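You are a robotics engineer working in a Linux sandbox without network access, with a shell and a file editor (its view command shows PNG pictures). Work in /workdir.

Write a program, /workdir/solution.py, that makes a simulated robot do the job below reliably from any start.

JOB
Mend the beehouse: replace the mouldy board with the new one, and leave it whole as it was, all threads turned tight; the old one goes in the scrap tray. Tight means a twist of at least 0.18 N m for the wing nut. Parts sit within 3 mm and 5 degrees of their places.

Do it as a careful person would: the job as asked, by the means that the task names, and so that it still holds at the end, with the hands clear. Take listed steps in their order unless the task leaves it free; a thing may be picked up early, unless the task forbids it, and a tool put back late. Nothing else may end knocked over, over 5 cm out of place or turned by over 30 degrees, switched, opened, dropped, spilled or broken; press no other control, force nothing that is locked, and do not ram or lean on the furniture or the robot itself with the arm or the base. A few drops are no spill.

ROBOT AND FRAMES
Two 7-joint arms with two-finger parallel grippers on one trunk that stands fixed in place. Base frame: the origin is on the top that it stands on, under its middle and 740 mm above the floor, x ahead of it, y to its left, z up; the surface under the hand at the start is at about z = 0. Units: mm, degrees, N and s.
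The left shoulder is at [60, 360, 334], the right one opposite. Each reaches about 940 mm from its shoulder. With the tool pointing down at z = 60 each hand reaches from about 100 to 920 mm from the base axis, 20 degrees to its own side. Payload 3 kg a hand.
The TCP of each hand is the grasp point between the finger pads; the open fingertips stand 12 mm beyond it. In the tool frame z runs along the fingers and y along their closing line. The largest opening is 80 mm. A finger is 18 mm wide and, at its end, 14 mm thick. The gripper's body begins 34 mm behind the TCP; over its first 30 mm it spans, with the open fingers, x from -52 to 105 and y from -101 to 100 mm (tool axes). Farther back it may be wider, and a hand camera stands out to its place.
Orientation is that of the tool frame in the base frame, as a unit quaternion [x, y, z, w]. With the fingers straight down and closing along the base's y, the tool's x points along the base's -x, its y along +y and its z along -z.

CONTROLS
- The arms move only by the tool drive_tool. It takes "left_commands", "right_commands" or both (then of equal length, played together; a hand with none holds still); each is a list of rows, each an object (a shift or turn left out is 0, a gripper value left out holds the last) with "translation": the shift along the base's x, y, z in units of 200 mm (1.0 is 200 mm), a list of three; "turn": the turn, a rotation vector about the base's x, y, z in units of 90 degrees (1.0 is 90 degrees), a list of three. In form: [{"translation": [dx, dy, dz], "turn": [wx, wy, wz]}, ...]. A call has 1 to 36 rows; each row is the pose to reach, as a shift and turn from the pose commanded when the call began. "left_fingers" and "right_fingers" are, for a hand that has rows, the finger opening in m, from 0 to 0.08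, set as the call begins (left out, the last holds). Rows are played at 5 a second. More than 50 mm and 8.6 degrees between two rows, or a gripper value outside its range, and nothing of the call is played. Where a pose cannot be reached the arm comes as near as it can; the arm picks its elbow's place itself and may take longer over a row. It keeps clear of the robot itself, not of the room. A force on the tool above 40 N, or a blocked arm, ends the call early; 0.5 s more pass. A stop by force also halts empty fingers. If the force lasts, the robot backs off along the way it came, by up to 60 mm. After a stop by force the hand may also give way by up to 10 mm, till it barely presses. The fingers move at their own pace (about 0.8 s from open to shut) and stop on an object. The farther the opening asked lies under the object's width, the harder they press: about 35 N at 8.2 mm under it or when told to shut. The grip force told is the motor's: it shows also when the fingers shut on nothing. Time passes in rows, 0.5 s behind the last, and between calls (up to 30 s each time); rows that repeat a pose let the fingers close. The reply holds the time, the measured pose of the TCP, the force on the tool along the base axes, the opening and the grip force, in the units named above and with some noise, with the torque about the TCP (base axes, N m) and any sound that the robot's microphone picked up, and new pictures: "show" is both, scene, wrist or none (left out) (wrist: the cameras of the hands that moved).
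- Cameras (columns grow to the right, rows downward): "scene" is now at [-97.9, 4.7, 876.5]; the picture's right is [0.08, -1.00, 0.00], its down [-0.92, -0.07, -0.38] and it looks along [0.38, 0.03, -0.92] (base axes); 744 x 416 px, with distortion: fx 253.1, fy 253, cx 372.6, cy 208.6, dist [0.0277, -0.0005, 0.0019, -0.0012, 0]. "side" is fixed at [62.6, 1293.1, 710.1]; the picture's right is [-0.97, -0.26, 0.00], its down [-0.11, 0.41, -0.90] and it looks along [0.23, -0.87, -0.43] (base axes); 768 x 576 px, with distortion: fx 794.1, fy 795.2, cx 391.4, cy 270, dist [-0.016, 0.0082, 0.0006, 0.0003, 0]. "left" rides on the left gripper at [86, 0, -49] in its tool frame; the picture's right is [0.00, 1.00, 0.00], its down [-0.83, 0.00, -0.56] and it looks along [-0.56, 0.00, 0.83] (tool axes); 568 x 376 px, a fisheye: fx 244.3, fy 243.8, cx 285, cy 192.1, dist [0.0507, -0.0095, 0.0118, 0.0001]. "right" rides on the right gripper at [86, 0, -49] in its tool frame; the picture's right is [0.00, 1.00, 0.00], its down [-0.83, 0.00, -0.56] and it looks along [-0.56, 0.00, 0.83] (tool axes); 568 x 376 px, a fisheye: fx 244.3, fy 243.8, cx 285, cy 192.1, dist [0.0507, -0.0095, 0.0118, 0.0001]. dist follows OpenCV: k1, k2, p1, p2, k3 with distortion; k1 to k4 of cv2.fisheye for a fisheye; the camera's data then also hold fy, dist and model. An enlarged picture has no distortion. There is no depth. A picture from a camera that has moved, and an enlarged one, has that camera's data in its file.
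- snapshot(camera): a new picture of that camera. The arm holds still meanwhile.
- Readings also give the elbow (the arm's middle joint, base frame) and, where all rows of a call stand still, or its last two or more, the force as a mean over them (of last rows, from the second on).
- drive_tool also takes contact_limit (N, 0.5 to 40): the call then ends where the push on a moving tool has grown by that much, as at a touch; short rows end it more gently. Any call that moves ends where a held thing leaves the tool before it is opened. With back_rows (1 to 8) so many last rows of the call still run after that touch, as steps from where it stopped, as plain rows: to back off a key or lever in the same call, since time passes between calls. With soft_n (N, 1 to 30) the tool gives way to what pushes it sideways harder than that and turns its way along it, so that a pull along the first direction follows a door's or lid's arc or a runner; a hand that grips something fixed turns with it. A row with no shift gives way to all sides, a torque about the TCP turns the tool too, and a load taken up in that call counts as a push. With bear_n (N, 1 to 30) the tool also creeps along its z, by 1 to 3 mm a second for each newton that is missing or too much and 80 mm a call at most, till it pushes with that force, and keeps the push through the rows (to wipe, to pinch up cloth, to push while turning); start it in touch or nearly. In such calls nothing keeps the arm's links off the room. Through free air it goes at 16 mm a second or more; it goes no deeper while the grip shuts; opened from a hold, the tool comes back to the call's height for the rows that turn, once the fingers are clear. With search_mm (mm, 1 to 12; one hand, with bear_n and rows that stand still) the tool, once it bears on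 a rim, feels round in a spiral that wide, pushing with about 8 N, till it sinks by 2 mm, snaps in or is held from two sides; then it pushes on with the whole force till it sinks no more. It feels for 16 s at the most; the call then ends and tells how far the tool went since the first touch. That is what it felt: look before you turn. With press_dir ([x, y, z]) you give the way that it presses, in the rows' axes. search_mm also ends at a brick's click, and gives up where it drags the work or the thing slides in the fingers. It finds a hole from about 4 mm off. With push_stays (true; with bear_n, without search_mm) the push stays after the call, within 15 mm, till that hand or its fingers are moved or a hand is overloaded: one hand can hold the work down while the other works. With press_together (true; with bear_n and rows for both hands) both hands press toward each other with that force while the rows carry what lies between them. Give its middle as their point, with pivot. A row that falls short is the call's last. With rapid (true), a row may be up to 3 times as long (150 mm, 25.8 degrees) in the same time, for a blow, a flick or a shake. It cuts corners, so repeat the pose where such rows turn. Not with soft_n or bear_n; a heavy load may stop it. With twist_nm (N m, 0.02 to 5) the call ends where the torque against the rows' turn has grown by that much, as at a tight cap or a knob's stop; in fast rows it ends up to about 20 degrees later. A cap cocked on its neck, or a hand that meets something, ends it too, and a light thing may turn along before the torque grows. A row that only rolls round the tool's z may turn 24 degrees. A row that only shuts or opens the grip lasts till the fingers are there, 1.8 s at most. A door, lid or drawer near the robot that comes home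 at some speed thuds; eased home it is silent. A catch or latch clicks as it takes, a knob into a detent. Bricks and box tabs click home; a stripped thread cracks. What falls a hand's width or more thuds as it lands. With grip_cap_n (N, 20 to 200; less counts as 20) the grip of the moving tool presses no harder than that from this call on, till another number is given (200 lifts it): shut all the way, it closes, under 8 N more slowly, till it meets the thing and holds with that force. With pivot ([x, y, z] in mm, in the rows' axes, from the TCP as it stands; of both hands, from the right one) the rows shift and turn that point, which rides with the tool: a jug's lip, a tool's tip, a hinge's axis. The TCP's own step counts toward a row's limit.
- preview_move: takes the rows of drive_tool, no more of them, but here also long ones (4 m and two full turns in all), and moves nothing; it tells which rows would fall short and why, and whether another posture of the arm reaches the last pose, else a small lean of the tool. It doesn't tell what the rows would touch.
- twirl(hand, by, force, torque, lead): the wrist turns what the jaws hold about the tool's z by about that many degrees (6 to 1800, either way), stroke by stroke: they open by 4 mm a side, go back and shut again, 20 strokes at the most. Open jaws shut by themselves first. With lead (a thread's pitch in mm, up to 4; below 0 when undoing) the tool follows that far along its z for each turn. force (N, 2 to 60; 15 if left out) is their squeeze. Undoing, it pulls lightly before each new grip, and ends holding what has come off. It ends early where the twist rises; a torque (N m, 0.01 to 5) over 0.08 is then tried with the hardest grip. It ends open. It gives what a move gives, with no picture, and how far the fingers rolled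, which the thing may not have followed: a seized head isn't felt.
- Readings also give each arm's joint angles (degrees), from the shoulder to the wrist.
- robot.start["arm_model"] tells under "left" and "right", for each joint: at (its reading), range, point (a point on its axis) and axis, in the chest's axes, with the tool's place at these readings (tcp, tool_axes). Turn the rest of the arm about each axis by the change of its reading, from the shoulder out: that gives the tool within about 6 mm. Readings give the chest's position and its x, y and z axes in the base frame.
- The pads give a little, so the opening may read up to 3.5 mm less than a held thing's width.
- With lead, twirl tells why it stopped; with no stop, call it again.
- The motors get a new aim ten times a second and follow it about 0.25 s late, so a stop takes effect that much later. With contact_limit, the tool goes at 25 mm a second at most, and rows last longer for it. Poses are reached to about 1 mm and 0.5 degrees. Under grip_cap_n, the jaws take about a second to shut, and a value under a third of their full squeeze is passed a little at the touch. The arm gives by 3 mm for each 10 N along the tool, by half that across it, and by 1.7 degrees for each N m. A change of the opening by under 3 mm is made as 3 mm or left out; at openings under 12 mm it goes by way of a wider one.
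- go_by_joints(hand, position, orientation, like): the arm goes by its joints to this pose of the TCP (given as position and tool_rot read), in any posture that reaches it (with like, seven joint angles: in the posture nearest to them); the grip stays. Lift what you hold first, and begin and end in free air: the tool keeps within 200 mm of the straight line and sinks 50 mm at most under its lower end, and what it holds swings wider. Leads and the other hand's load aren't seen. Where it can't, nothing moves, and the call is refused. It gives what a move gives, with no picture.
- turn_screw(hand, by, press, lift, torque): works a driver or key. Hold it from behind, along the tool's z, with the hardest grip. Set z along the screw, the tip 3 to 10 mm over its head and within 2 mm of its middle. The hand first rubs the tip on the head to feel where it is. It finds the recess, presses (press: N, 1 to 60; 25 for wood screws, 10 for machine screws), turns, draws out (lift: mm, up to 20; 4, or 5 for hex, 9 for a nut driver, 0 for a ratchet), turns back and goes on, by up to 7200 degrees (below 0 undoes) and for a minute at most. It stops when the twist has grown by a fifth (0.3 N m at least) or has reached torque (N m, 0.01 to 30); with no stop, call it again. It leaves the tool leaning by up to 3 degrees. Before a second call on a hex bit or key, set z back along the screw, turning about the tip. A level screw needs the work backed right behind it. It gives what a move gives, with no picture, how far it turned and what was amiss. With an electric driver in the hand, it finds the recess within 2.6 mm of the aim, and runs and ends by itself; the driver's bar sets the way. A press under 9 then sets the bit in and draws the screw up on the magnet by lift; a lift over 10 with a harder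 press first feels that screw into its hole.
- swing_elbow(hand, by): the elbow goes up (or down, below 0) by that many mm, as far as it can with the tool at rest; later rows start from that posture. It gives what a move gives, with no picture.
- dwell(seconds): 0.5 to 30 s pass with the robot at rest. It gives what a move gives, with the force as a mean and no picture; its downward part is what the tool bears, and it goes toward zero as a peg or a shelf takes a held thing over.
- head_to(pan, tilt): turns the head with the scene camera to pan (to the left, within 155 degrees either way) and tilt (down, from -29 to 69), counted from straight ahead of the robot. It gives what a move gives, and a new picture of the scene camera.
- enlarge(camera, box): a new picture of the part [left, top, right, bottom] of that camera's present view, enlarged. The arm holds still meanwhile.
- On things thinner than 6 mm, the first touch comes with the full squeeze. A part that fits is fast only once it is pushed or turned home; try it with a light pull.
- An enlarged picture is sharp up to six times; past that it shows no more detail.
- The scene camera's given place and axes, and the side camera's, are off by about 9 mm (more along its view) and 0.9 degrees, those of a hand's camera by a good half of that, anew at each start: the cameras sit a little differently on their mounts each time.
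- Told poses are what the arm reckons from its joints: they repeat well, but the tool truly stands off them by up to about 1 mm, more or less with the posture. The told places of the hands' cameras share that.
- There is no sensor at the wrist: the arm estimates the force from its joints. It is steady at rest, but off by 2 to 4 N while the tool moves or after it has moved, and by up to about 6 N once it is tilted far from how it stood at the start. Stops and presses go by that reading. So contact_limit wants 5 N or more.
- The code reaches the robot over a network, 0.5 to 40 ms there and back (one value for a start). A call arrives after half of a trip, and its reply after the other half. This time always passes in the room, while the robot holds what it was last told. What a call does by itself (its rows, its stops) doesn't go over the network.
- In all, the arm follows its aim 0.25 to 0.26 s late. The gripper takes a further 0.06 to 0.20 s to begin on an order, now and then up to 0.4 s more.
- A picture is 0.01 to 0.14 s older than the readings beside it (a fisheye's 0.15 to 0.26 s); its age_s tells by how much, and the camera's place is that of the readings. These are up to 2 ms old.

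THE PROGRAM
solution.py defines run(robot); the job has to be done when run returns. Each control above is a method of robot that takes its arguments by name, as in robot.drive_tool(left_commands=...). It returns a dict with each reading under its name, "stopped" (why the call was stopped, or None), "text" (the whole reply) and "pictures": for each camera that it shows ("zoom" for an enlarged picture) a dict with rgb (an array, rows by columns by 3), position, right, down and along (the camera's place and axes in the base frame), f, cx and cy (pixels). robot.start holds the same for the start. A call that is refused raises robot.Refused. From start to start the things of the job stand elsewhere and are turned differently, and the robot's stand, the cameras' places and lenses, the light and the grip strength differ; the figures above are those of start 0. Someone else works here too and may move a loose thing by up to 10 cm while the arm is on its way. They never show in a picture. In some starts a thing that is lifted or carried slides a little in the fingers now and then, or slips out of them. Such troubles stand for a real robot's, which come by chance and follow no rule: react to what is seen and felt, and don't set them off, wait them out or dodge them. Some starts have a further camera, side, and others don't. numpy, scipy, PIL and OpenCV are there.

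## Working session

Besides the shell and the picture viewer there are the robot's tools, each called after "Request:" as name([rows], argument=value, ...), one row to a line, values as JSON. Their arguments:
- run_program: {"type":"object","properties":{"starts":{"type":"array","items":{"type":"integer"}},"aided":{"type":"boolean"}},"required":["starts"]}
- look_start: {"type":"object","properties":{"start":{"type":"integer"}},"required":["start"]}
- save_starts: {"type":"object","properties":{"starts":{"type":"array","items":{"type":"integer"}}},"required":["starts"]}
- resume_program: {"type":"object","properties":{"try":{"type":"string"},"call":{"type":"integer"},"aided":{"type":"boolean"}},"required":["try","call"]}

Start 0 reads:
t: 0.0
left_position: [398.2, 544.1, 399.3]
left_tool_rot: [0.001, 1.0, -0.001, 0.0]
left_contact_force: [0.0, 0.0, 0.0]
left_torque: [0.0, 0.0, 0.0]
left_finger_gap: 80.0
left_grip_force: 0.1
left_joint angles: [-25.9, -31.3, -2.3, 139.3, -1.2, 72.0, -27.5]
left_elbow: [-26.0, 322.1, 647.0]
right_position: [482.4, 51.1, 424.8]
right_tool_rot: [0.0, 1.0, 0.0, 0.0]
right_contact_force: [0.0, 0.0, 0.0]
right_torque: [0.0, 0.0, 0.0]
right_finger_gap: 80.0
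right_grip_force: 0.0
right_joint angles: [39.4, 4.9, 5.1, 98.7, -0.4, 76.4, 44.5]
right_elbow: [139.1, -285.0, 641.9]
chest position: [-0.1, 0.1, 333.9]
chest axes: [[1.0, 0.0, 0.0], [0.0, 1.0, 0.0], [0.0, 0.0, 1.0]]
head pan, tilt: [4.3, 67.6]
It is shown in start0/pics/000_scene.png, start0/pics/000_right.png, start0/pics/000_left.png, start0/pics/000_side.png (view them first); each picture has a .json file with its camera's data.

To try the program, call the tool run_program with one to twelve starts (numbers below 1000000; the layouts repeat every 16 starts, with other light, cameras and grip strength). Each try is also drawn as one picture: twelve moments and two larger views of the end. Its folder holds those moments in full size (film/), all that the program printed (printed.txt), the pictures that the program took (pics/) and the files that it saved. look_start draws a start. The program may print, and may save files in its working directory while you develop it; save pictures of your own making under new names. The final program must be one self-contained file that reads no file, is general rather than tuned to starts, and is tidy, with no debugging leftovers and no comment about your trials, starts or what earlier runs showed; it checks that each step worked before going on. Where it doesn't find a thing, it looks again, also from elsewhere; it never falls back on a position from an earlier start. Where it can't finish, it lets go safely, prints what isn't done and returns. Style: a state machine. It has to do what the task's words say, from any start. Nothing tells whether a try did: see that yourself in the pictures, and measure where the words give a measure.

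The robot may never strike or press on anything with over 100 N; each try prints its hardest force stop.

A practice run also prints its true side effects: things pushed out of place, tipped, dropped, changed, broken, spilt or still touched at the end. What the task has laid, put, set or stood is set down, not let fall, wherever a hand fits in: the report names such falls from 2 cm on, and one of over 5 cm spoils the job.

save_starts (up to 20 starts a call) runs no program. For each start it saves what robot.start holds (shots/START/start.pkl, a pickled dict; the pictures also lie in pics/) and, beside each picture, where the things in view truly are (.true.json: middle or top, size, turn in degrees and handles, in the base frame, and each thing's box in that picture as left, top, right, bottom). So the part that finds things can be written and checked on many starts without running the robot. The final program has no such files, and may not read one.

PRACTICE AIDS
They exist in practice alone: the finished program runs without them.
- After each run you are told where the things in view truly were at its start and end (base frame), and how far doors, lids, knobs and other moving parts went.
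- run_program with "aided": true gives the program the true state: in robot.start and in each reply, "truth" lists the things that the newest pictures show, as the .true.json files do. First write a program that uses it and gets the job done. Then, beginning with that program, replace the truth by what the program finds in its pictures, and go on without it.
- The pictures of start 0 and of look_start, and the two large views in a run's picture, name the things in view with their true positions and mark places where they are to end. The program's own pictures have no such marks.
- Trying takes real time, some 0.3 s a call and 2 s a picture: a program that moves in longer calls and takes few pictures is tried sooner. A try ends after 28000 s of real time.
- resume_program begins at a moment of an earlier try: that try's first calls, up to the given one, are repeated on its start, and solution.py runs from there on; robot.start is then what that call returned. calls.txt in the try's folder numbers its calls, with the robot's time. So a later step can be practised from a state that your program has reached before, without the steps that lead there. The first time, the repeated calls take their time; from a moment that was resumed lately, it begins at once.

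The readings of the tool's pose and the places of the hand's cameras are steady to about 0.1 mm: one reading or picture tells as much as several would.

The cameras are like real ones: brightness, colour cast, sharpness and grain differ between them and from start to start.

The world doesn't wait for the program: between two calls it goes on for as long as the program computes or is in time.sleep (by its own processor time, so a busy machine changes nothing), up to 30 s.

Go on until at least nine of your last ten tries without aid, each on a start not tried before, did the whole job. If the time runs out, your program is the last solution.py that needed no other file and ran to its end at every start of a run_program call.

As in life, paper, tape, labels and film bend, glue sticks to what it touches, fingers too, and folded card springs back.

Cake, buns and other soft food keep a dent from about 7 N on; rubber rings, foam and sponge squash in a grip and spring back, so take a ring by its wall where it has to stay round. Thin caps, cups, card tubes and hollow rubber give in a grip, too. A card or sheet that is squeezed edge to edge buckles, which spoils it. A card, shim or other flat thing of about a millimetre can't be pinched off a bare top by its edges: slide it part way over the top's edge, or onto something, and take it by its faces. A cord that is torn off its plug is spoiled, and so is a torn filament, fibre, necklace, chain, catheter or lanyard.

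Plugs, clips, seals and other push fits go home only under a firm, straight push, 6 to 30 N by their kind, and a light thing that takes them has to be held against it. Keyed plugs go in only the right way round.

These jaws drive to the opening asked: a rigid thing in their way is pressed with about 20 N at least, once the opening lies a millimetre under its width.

```bash
cd /workdir; ls -laR . | head -50; for f in start0/pics/*.json; do echo $f; cat $f; echo; done; nproc; free -g; python3 -V
```

```text
.:
total 16
drwxr-xr-x  4 agent agent 4096 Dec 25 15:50 .
drwxr-xr-x 22 root  root  4096 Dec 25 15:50 ..
drwxr-xr-x  2 agent agent 4096 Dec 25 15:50 pics
drwxr-xr-x  3 agent agent 4096 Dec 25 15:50 start0

./pics:
total 8
drwxr-xr-x 2 agent agent 4096 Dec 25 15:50 .
drwxr-xr-x 4 agent agent 4096 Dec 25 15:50 ..

./start0:
total 12
drwxr-xr-x 3 agent agent 4096 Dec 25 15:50 .
drwxr-xr-x 4 agent agent 4096 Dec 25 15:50 ..
drwxr-xr-x 2 agent agent 4096 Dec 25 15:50 pics

./start0/pics:
total 1812
drwxr-xr-x 2 agent agent   4096 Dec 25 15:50 .
drwxr-xr-x 3 agent agent   4096 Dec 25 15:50 ..
-rw-r--r-- 1 agent agent    269 Jan  1  1970 000_left.json
-rw-r--r-- 1 agent agent 314745 Jan  1  1970 000_left.png
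-rw-r--r-- 1 agent agent    268 Jan  1  1970 000_right.json
-rw-r--r-- 1 agent agent 294542 Jan  1  1970 000_right.png
-rw-r--r-- 1 agent agent    270 Jan  1  1970 000_scene.json
-rw-r--r-- 1 agent agent 486688 Jan  1  1970 000_scene.png
-rw-r--r-- 1 agent agent    271 Jan  1  1970 000_side.json
-rw-r--r-- 1 agent agent 732266 Jan  1  1970 000_side.png
start0/pics/000_left.json
{"position": [313.0, 543.7, 448.0], "right": [0.0001, 1.0, -0.0007], "down": [0.8259, 0.0003, 0.5638], "along": [0.5638, -0.0007, -0.8259], "f": 244.3, "cx": 285.0, "cy": 192.1, "fy": 243.8, "dist": [0.0507, -0.0095, 0.0118, 0.0001], "model": "fisheye", "age_s": 0.176}
start0/pics/000_right.json
{"position": [396.2, 50.0, 473.6], "right": [-0.0017, 1.0, -0.0004], "down": [0.8262, 0.0016, 0.5634], "along": [0.5634, 0.0006, -0.8262], "f": 244.3, "cx": 285.0, "cy": 192.1, "fy": 243.8, "dist": [0.0507, -0.0095, 0.0118, 0.0001], "model": "fisheye", "age_s": 0.222}
start0/pics/000_scene.json
{"position": [-97.9, 4.7, 876.5], "right": [0.0754, -0.9972, 0.0], "down": [-0.9219, -0.0697, -0.3811], "along": [0.38, 0.0287, -0.9245], "f": 253.1, "cx": 372.6, "cy": 208.6, "fy": 253.0, "dist": [0.0277, -0.0005, 0.0019, -0.0012, 0], "model": "radial", "age_s": 0.135}
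start0/pics/000_side.json
{"position": [62.6, 1293.1, 710.1], "right": [-0.9665, -0.2566, 0.0], "down": [-0.1097, 0.4133, -0.904], "along": [0.232, -0.8737, -0.4276], "f": 794.1, "cx": 391.4, "cy": 270.0, "fy": 795.2, "dist": [-0.016, 0.0082, 0.0006, 0.0003, 0], "model": "radial", "age_s": 0.123}
2
               total        used        free      shared  buff/cache   available
Mem:               3           0           3           0           0           3
Swap:              0           0           0
Python 3.13.15
```

View /workdir/start0/pics/000_scene.png

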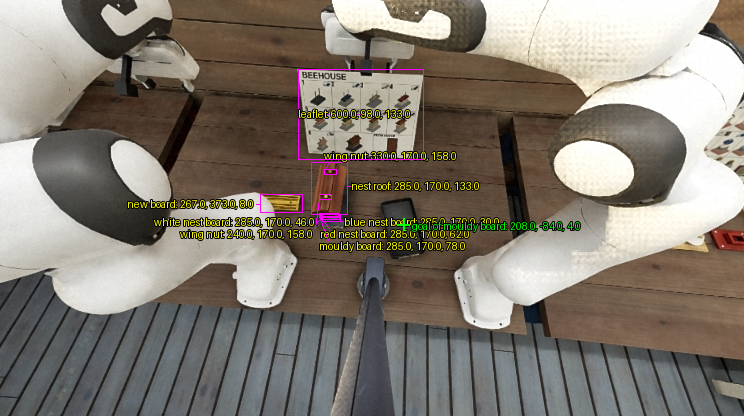

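View /workdir/start0/pics/000_right.png

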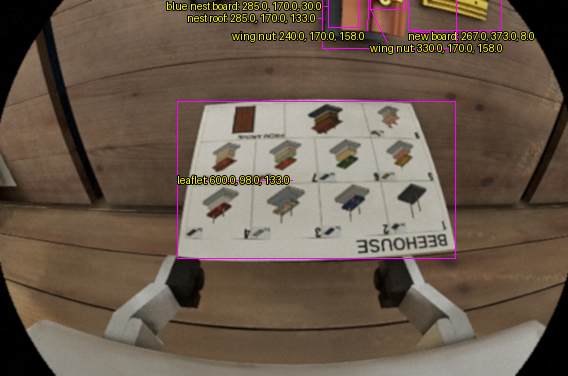

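View /workdir/start0/pics/000_left.png

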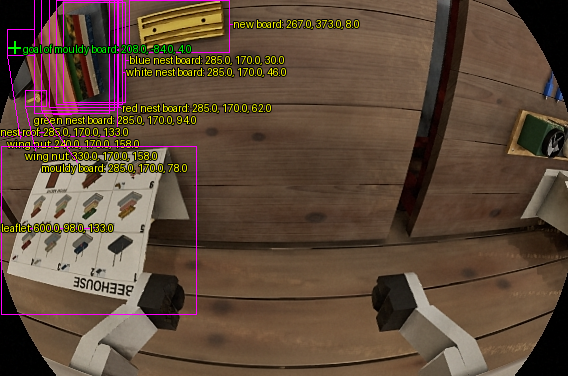

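View /workdir/start0/pics/000_side.png

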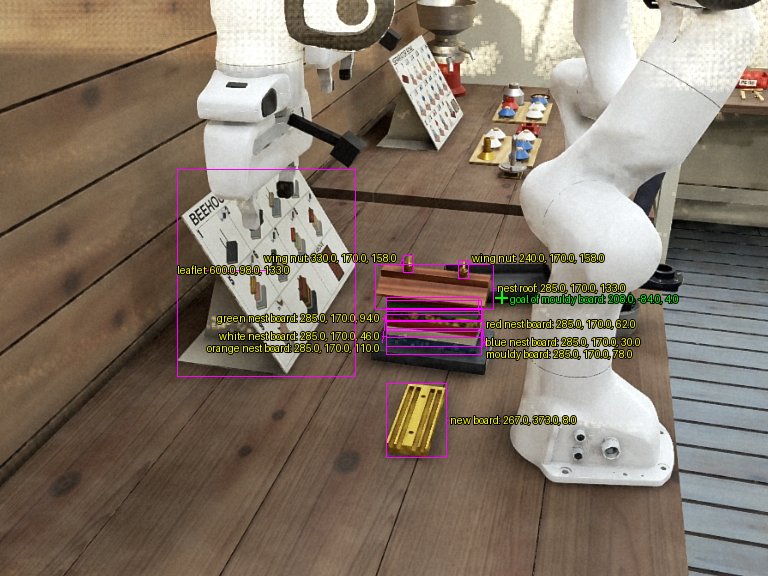

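Request:
save_starts(starts=[0,1,2,3,4,5,6,7,8,9,10,11,12,13,14,15])

```text
shots/0: start.pkl, pics/000_scene.true.json, pics/000_right.true.json, pics/000_left.true.json, pics/000_side.true.json
shots/1: start.pkl, pics/000_scene.true.json, pics/000_right.true.json, pics/000_left.true.json, pics/000_side.true.json
shots/2: start.pkl, pics/000_scene.true.json, pics/000_right.true.json, pics/000_left.true.json, pics/000_side.true.json
shots/3: start.pkl, pics/000_scene.true.json, pics/000_right.true.json, pics/000_left.true.json, pics/000_side.true.json
shots/4: start.pkl, pics/000_scene.true.json, pics/000_right.true.json, pics/000_left.true.json, pics/000_side.true.json
shots/5: start.pkl, pics/000_scene.true.json, pics/000_right.true.json, pics/000_left.true.json, pics/000_side.true.json
shots/6: start.pkl, pics/000_scene.true.json, pics/000_right.true.json, pics/000_left.true.json, pics/000_side.true.json
shots/7: start.pkl, pics/000_scene.true.json, pics/000_right.true.json, pics/000_left.true.json, pics/000_side.true.json
shots/8: start.pkl, pics/000_scene.true.json, pics/000_right.true.json, pics/000_left.true.json, pics/000_side.true.json
shots/9: start.pkl, pics/000_scene.true.json, pics/000_right.true.json, pics/000_left.true.json, pics/000_side.true.json
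shots/10: start.pkl, pics/000_scene.true.json, pics/000_right.true.json, pics/000_left.true.json, pics/000_side.true.json
shots/11: start.pkl, pics/000_scene.true.json, pics/000_right.true.json, pics/000_left.true.json, pics/000_side.true.json
shots/12: start.pkl, pics/000_scene.true.json, pics/000_right.true.json, pics/000_left.true.json, pics/000_side.true.json
shots/13: start.pkl, pics/000_scene.true.json, pics/000_right.true.json, pics/000_left.true.json, pics/000_side.true.json
shots/14: start.pkl, pics/000_scene.true.json, pics/000_right.true.json, pics/000_left.true.json, pics/000_side.true.json
shots/15: start.pkl, pics/000_scene.true.json, pics/000_right.true.json, pics/000_left.true.json, pics/000_side.true.json
```

```bash
cd /workdir; ls shots/0 shots/0/pics; for c in scene side left right; do echo $c; cat shots/0/pics/000_$c.true.json; echo; done; python3 -c "
import pickle
d=pickle.load(open('shots/0/start.pkl','rb'))
for k,v in d.items():
    if k=='pictures':
        for c,p in v.items(): print(c,{a:(b if a!='rgb' else b.shape) for a,b in p.items()})
    else: print(k,repr(v))
"; pip list 2>/dev/null
```

```text
shots/0:
pics
start.pkl

shots/0/pics:
000_left.json
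000_left.png
000_left.true.json
000_right.json
000_right.png
000_right.true.json
000_scene.json
000_scene.png
000_scene.true.json
000_side.json
000_side.png
000_side.true.json
scene
{"time_s": 0.0, "things": [{"name": "blue nest board", "centre": [285.0, 170.0, 30.0], "size": [58.0, 150.0, 16.0], "yaw": -90.0, "tilt": 0, "foot_top_z": [22.0, 38.0], "box": [322, 214, 340, 221]}, {"name": "white nest board", "centre": [285.0, 170.0, 46.0], "size": [58.0, 150.0, 16.0], "yaw": -90.0, "tilt": 0, "foot_top_z": [38.0, 54.0], "box": [321, 214, 339, 219]}, {"name": "red nest board", "centre": [285.0, 170.0, 62.0], "size": [58.0, 150.0, 16.0], "yaw": -90.0, "tilt": 0, "foot_top_z": [54.0, 70.0], "box": [320, 214, 338, 217]}, {"name": "new board", "centre": [267.0, 373.0, 8.0], "size": [58.0, 150.0, 16.0], "yaw": -178.0, "tilt": 0, "foot_top_z": [0.0, 16.0], "box": [260, 194, 302, 212]}, {"name": "green nest board", "centre": [285.0, 170.0, 94.0], "size": [58.0, 150.0, 16.0], "yaw": -90.0, "tilt": 0, "foot_top_z": [86.0, 102.0]}, {"name": "orange nest board", "centre": [285.0, 170.0, 110.0], "size": [58.0, 150.0, 16.0], "yaw": -90.0, "tilt": 0, "foot_top_z": [102.0, 118.0]}, {"name": "nest roof", "centre": [285.0, 170.0, 133.0], "size": [92.0, 176.0, 30.0], "yaw": -90.0, "tilt": 0, "foot_top_z": [118.0, 148.0], "box": [311, 162, 347, 214]}, {"name": "wing nut", "centre": [240.0, 170.0, 158.0], "size": [36.0, 15.0, 20.0], "yaw": -90.0, "tilt": 0, "foot_top_z": [148.0, 168.0], "box": [319, 194, 331, 199]}, {"name": "wing nut", "centre": [330.0, 170.0, 158.0], "size": [36.0, 15.0, 20.0], "yaw": -90.0, "tilt": 0, "foot_top_z": [148.0, 168.0], "box": [324, 169, 336, 174]}, {"name": "mouldy board", "centre": [285.0, 170.0, 78.0], "size": [58.0, 150.0, 16.0], "yaw": -90.0, "tilt": 0, "foot_top_z":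 [70.0, 86.0], "box": [319, 213, 338, 216]}, {"name": "scrap tray", "top": [208.0, -84.0, 4.0], "size": [110.0, 200.0], "yaw": -75.0}, {"name": "leaflet", "centre": [600.0, 98.0, 133.0], "size": [420.0, 193.0, 265.0], "yaw": -88.0, "tilt": 0, "foot_top_z": [0.0, 265.0], "box": [298, 69, 423, 159]}]}
side
{"time_s": 0.0, "things": [{"name": "blue nest board", "centre": [285.0, 170.0, 30.0], "size": [58.0, 150.0, 16.0], "yaw": -90.0, "tilt": 0, "foot_top_z": [22.0, 38.0], "box": [386, 331, 481, 354]}, {"name": "white nest board", "centre": [285.0, 170.0, 46.0], "size": [58.0, 150.0, 16.0], "yaw": -90.0, "tilt": 0, "foot_top_z": [38.0, 54.0], "box": [386, 321, 482, 346]}, {"name": "red nest board", "centre": [285.0, 170.0, 62.0], "size": [58.0, 150.0, 16.0], "yaw": -90.0, "tilt": 0, "foot_top_z": [54.0, 70.0], "box": [386, 314, 482, 337]}, {"name": "new board", "centre": [267.0, 373.0, 8.0], "size": [58.0, 150.0, 16.0], "yaw": -178.0, "tilt": 0, "foot_top_z": [0.0, 16.0], "box": [386, 383, 446, 457]}, {"name": "green nest board", "centre": [285.0, 170.0, 94.0], "size": [58.0, 150.0, 16.0], "yaw": -90.0, "tilt": 0, "foot_top_z": [86.0, 102.0], "box": [386, 300, 481, 320]}, {"name": "orange nest board", "centre": [285.0, 170.0, 110.0], "size": [58.0, 150.0, 16.0], "yaw": -90.0, "tilt": 0, "foot_top_z": [102.0, 118.0], "box": [386, 297, 478, 311]}, {"name": "nest roof", "centre": [285.0, 170.0, 133.0], "size": [92.0, 176.0, 30.0], "yaw": -90.0, "tilt": 0, "foot_top_z": [118.0, 148.0], "box": [375, 264, 493, 309]}, {"name": "wing nut", "centre": [240.0, 170.0, 158.0], "size": [36.0, 15.0, 20.0], "yaw": -90.0, "tilt": 0, "foot_top_z": [148.0, 168.0], "box": [458, 260, 468, 278]}, {"name": "wing nut", "centre": [330.0, 170.0, 158.0], "size": [36.0, 15.0, 20.0], "yaw": -90.0, "tilt":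 0, "foot_top_z": [148.0, 168.0], "box": [403, 255, 413, 272]}, {"name": "mouldy board", "centre": [285.0, 170.0, 78.0], "size": [58.0, 150.0, 16.0], "yaw": -90.0, "tilt": 0, "foot_top_z": [70.0, 86.0], "box": [386, 308, 482, 328]}, {"name": "scrap tray", "top": [208.0, -84.0, 4.0], "size": [110.0, 200.0], "yaw": -75.0}, {"name": "leaflet", "centre": [600.0, 98.0, 133.0], "size": [420.0, 193.0, 265.0], "yaw": -88.0, "tilt": 0, "foot_top_z": [0.0, 265.0], "box": [177, 169, 355, 376]}]}
left
{"time_s": 0.0, "things": [{"name": "blue nest board", "centre": [285.0, 170.0, 30.0], "size": [58.0, 150.0, 16.0], "yaw": -90.0, "tilt": 0, "foot_top_z": [22.0, 38.0], "box": [63, 2, 125, 102]}, {"name": "white nest board", "centre": [285.0, 170.0, 46.0], "size": [58.0, 150.0, 16.0], "yaw": -90.0, "tilt": 0, "foot_top_z": [38.0, 54.0], "box": [56, 0, 122, 104]}, {"name": "red nest board", "centre": [285.0, 170.0, 62.0], "size": [58.0, 150.0, 16.0], "yaw": -90.0, "tilt": 0, "foot_top_z": [54.0, 70.0], "box": [49, -1, 118, 107]}, {"name": "new board", "centre": [267.0, 373.0, 8.0], "size": [58.0, 150.0, 16.0], "yaw": -178.0, "tilt": 0, "foot_top_z": [0.0, 16.0], "box": [129, 0, 229, 52]}, {"name": "green nest board", "centre": [285.0, 170.0, 94.0], "size": [58.0, 150.0, 16.0], "yaw": -90.0, "tilt": 0, "foot_top_z": [86.0, 102.0], "box": [34, -5, 109, 113]}, {"name": "orange nest board", "centre": [285.0, 170.0, 110.0], "size": [58.0, 150.0, 16.0], "yaw": -90.0, "tilt": 0, "foot_top_z": [102.0, 118.0]}, {"name": "nest roof", "centre": [285.0, 170.0, 133.0], "size": [92.0, 176.0, 30.0], "yaw": -90.0, "tilt": 0, "foot_top_z": [118.0, 148.0], "box": [-10, -29, 117, 136]}, {"name": "wing nut", "centre": [240.0, 170.0, 158.0], "size": [36.0, 15.0, 20.0], "yaw": -90.0, "tilt": 0, "foot_top_z":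 [148.0, 168.0], "box": [7, 29, 34, 55]}, {"name": "wing nut", "centre": [330.0, 170.0, 158.0], "size": [36.0, 15.0, 20.0], "yaw": -90.0, "tilt": 0, "foot_top_z": [148.0, 168.0], "box": [25, 90, 46, 106]}, {"name": "mouldy board", "centre": [285.0, 170.0, 78.0], "size": [58.0, 150.0, 16.0], "yaw": -90.0, "tilt": 0, "foot_top_z": [70.0, 86.0], "box": [41, -3, 114, 110]}, {"name": "scrap tray", "top": [208.0, -84.0, 4.0], "size": [110.0, 200.0], "yaw": -75.0}, {"name": "leaflet", "centre": [600.0, 98.0, 133.0], "size": [420.0, 193.0, 265.0], "yaw": -88.0, "tilt": 0, "foot_top_z": [0.0, 265.0], "box": [1, 146, 196, 314]}]}
right
{"time_s": 0.0, "things": [{"name": "blue nest board", "centre": [285.0, 170.0, 30.0], "size": [58.0, 150.0, 16.0], "yaw": -90.0, "tilt": 0, "foot_top_z": [22.0, 38.0], "box": [328, -61, 358, 27]}, {"name": "white nest board", "centre": [285.0, 170.0, 46.0], "size": [58.0, 150.0, 16.0], "yaw": -90.0, "tilt": 0, "foot_top_z": [38.0, 54.0]}, {"name": "red nest board", "centre": [285.0, 170.0, 62.0], "size": [58.0, 150.0, 16.0], "yaw": -90.0, "tilt": 0, "foot_top_z": [54.0, 70.0]}, {"name": "new board", "centre": [267.0, 373.0, 8.0], "size": [58.0, 150.0, 16.0], "yaw": -178.0, "tilt": 0, "foot_top_z": [0.0, 16.0], "box": [408, -33, 501, 30]}, {"name": "green nest board", "centre": [285.0, 170.0, 94.0], "size": [58.0, 150.0, 16.0], "yaw": -90.0, "tilt": 0, "foot_top_z": [86.0, 102.0]}, {"name": "orange nest board", "centre": [285.0, 170.0, 110.0], "size": [58.0, 150.0, 16.0], "yaw": -90.0, "tilt": 0, "foot_top_z": [102.0, 118.0]}, {"name": "nest roof", "centre": [285.0, 170.0, 133.0], "size": [92.0, 176.0, 30.0], "yaw": -90.0, "tilt": 0, "foot_top_z": [118.0, 148.0], "box": [322, -104, 456, 48]}, {"name": "wing nut", "centre": [240.0, 170.0, 158.0], "size":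 [36.0, 15.0, 20.0], "yaw": -90.0, "tilt": 0, "foot_top_z": [148.0, 168.0], "box": [371, -78, 411, -55]}, {"name": "wing nut", "centre": [330.0, 170.0, 158.0], "size": [36.0, 15.0, 20.0], "yaw": -90.0, "tilt": 0, "foot_top_z": [148.0, 168.0], "box": [370, -9, 405, 9]}, {"name": "mouldy board", "centre": [285.0, 170.0, 78.0], "size": [58.0, 150.0, 16.0], "yaw": -90.0, "tilt": 0, "foot_top_z": [70.0, 86.0]}, {"name": "scrap tray", "top": [208.0, -84.0, 4.0], "size": [110.0, 200.0], "yaw": -75.0}, {"name": "leaflet", "centre": [600.0, 98.0, 133.0], "size": [420.0, 193.0, 265.0], "yaw": -88.0, "tilt": 0, "foot_top_z": [0.0, 265.0], "box": [177, 101, 455, 258]}]}
stopped None
text 't: 0.0\nleft_position: [398.2, 544.1, 399.3]\nleft_tool_rot: [0.001, 1.0, -0.001, 0.0]\nleft_contact_force: [0.0, 0.0, 0.0]\nleft_torque: [0.0, 0.0, 0.0]\nleft_finger_gap: 80.0\nleft_grip_force: 0.1\nleft_joint angles: [-25.9, -31.3, -2.3, 139.3, -1.2, 72.0, -27.5]\nleft_elbow: [-26.0, 322.1, 647.0]\nright_position: [482.4, 51.1, 424.8]\nright_tool_rot: [0.0, 1.0, 0.0, 0.0]\nright_contact_force: [0.0, 0.0, 0.0]\nright_torque: [0.0, 0.0, 0.0]\nright_finger_gap: 80.0\nright_grip_force: 0.0\nright_joint angles: [39.4, 4.9, 5.1, 98.7, -0.4, 76.4, 44.5]\nright_elbow: [139.1, -285.0, 641.9]\nchest position: [-0.1, 0.1, 333.9]\nchest axes: [[1.0, 0.0, 0.0], [0.0, 1.0, 0.0], [0.0, 0.0, 1.0]]\nhead pan, tilt: [4.3, 67.6]'
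t 0.0
left_position [398.2, 544.1, 399.3]
left_tool_rot [0.001, 1.0, -0.001, 0.0]
left_contact_force [0.0, 0.0, 0.0]
left_torque [0.0, 0.0, 0.0]
left_finger_gap 80.0
left_grip_force 0.1
left_joint angles [-25.9, -31.3, -2.3, 139.3, -1.2, 72.0, -27.5]
left_elbow [-26.0, 322.1, 647.0]
right_position [482.4, 51.1, 424.8]
right_tool_rot [0.0, 1.0, 0.0, 0.0]
right_contact_force [0.0, 0.0, 0.0]
right_torque [0.0, 0.0, 0.0]
right_finger_gap 80.0
right_grip_force 0.0
right_joint angles [39.4, 4.9, 5.1, 98.7, -0.4, 76.4, 44.5]
right_elbow [139.1, -285.0, 641.9]
chest position [-0.1, 0.1, 333.9]
chest axes [[1.0, 0.0, 0.0], [0.0, 1.0, 0.0], [0.0, 0.0, 1.0]]
head pan, tilt [4.3, 67.6]
scene {'position': array([-97.9,   4.7, 876.5]), 'right': array([ 0.0754, -0.9972,  0.    ]), 'down': array([-0.9219, -0.0697, -0.3811]), 'along': array([ 0.38  ,  0.0287, -0.9245]), 'f': 253.1, 'cx': 372.6, 'cy': 208.6, 'fy': 253.0, 'dist': array([ 0.0277, -0.0005,  0.0019, -0.0012,  0.    ]), 'model': 'radial', 'age_s': 0.135, 'rgb': (416, 744, 3)}
right {'position': array([396.2,  50. , 473.6]), 'right': array([-1.7e-03,  1.0e+00, -4.0e-04]), 'down': array([0.8262, 0.0016, 0.5634]), 'along': array([ 5.634e-01,  6.000e-04, -8.262e-01]), 'f': 244.3, 'cx': 285.0, 'cy': 192.1, 'fy': 243.8, 'dist': array([ 0.0507, -0.0095,  0.0118,  0.0001]), 'model': 'fisheye', 'age_s': 0.222, 'rgb': (376, 568, 3)}
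left {'position': array([313. , 543.7, 448. ]), 'right': array([ 1.e-04,  1.e+00, -7.e-04]), 'down': array([8.259e-01, 3.000e-04, 5.638e-01]), 'along': array([ 5.638e-01, -7.000e-04, -8.259e-01]), 'f': 244.3, 'cx': 285.0, 'cy': 192.1, 'fy': 243.8, 'dist': array([ 0.0507, -0.0095,  0.0118,  0.0001]), 'model': 'fisheye', 'age_s': 0.176, 'rgb': (376, 568, 3)}
side {'position': array([  62.6, 1293.1,  710.1]), 'right': array([-0.9665, -0.2566,  0.    ]), 'down': array([-0.1097,  0.4133, -0.904 ]), 'along': array([ 0.232 , -0.8737, -0.4276]), 'f': 794.1, 'cx': 391.4, 'cy': 270.0, 'fy': 795.2, 'dist': array([-0.016 ,  0.0082,  0.0006,  0.0003,  0.    ]), 'model': 'radial', 'age_s': 0.123, 'rgb': (576, 768, 3)}
arm_model {'left': {'at': [-25.86, -31.26, -2.32, 139.31, -1.21, 71.97, -27.53], 'range': [[-164.0, 164.0], [-99.0, 99.0], [-164.0, 164.0], [6.0, 174.0], [-164.0, 164.0], [-33.0, 179.0], [-209.0, 119.0]], 'point': [[60.0, 360.0, 0.0], [60.0, 360.0, 0.0], [-87.6, 288.5, 270.1], [-25.6, 322.2, 312.9], [320.2, 503.9, 272.3], [320.2, 503.9, 272.3], [398.3, 544.4, 165.3]], 'axis': [[0.0, 0.0, -1.0], [-0.4361, 0.8999, 0.0], [0.467, 0.2264, -0.8548], [-0.4669, 0.8841, -0.021], [-0.8437, -0.4382, 0.31], [-0.4612, 0.8873, -0.001], [0.0, 0.0011, 1.0]], 'slides': [False, False, False, False, False, False, False], 'tcp': [398.3, 544.2, 65.3], 'tool_axes': [[-1.0, 0.0012, 0.0], [0.0012, 1.0, -0.0011], [0.0, -0.0011, -1.0]]}, 'right': {'at': [39.35, 4.87, 5.09, 98.73, -0.44, 76.45, 44.51], 'range': [[-164.0, 164.0], [-99.0, 99.0], [-164.0, 164.0], [6.0, 174.0], [-164.0, 164.0], [-33.0, 179.0], [-209.0, 119.0]], 'point': [[60.0, -360.0, 0.0], [60.0, -360.0, 0.0], [80.8, -343.0, 314.9], [139.4, -285.4, 307.9], [419.8, -10.5, 297.9], [419.8, -10.5, 297.9], [482.5, 51.2, 190.9]], 'axis':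 [[0.0, 0.0, 1.0], [-0.6341, 0.7733, 0.0], [0.0657, 0.0539, 0.9964], [-0.7, 0.7141, 0.0075], [0.693, 0.6817, -0.2348], [-0.7013, 0.7129, 0.0002], [-0.0004, -0.0002, -1.0]], 'slides': [False, False, False, False, False, False, False], 'tcp': [482.4, 51.2, 90.9], 'tool_axes': [[-1.0, -0.0004, 0.0004], [-0.0004, 1.0, -0.0002], [-0.0004, -0.0002, -1.0]]}}
```

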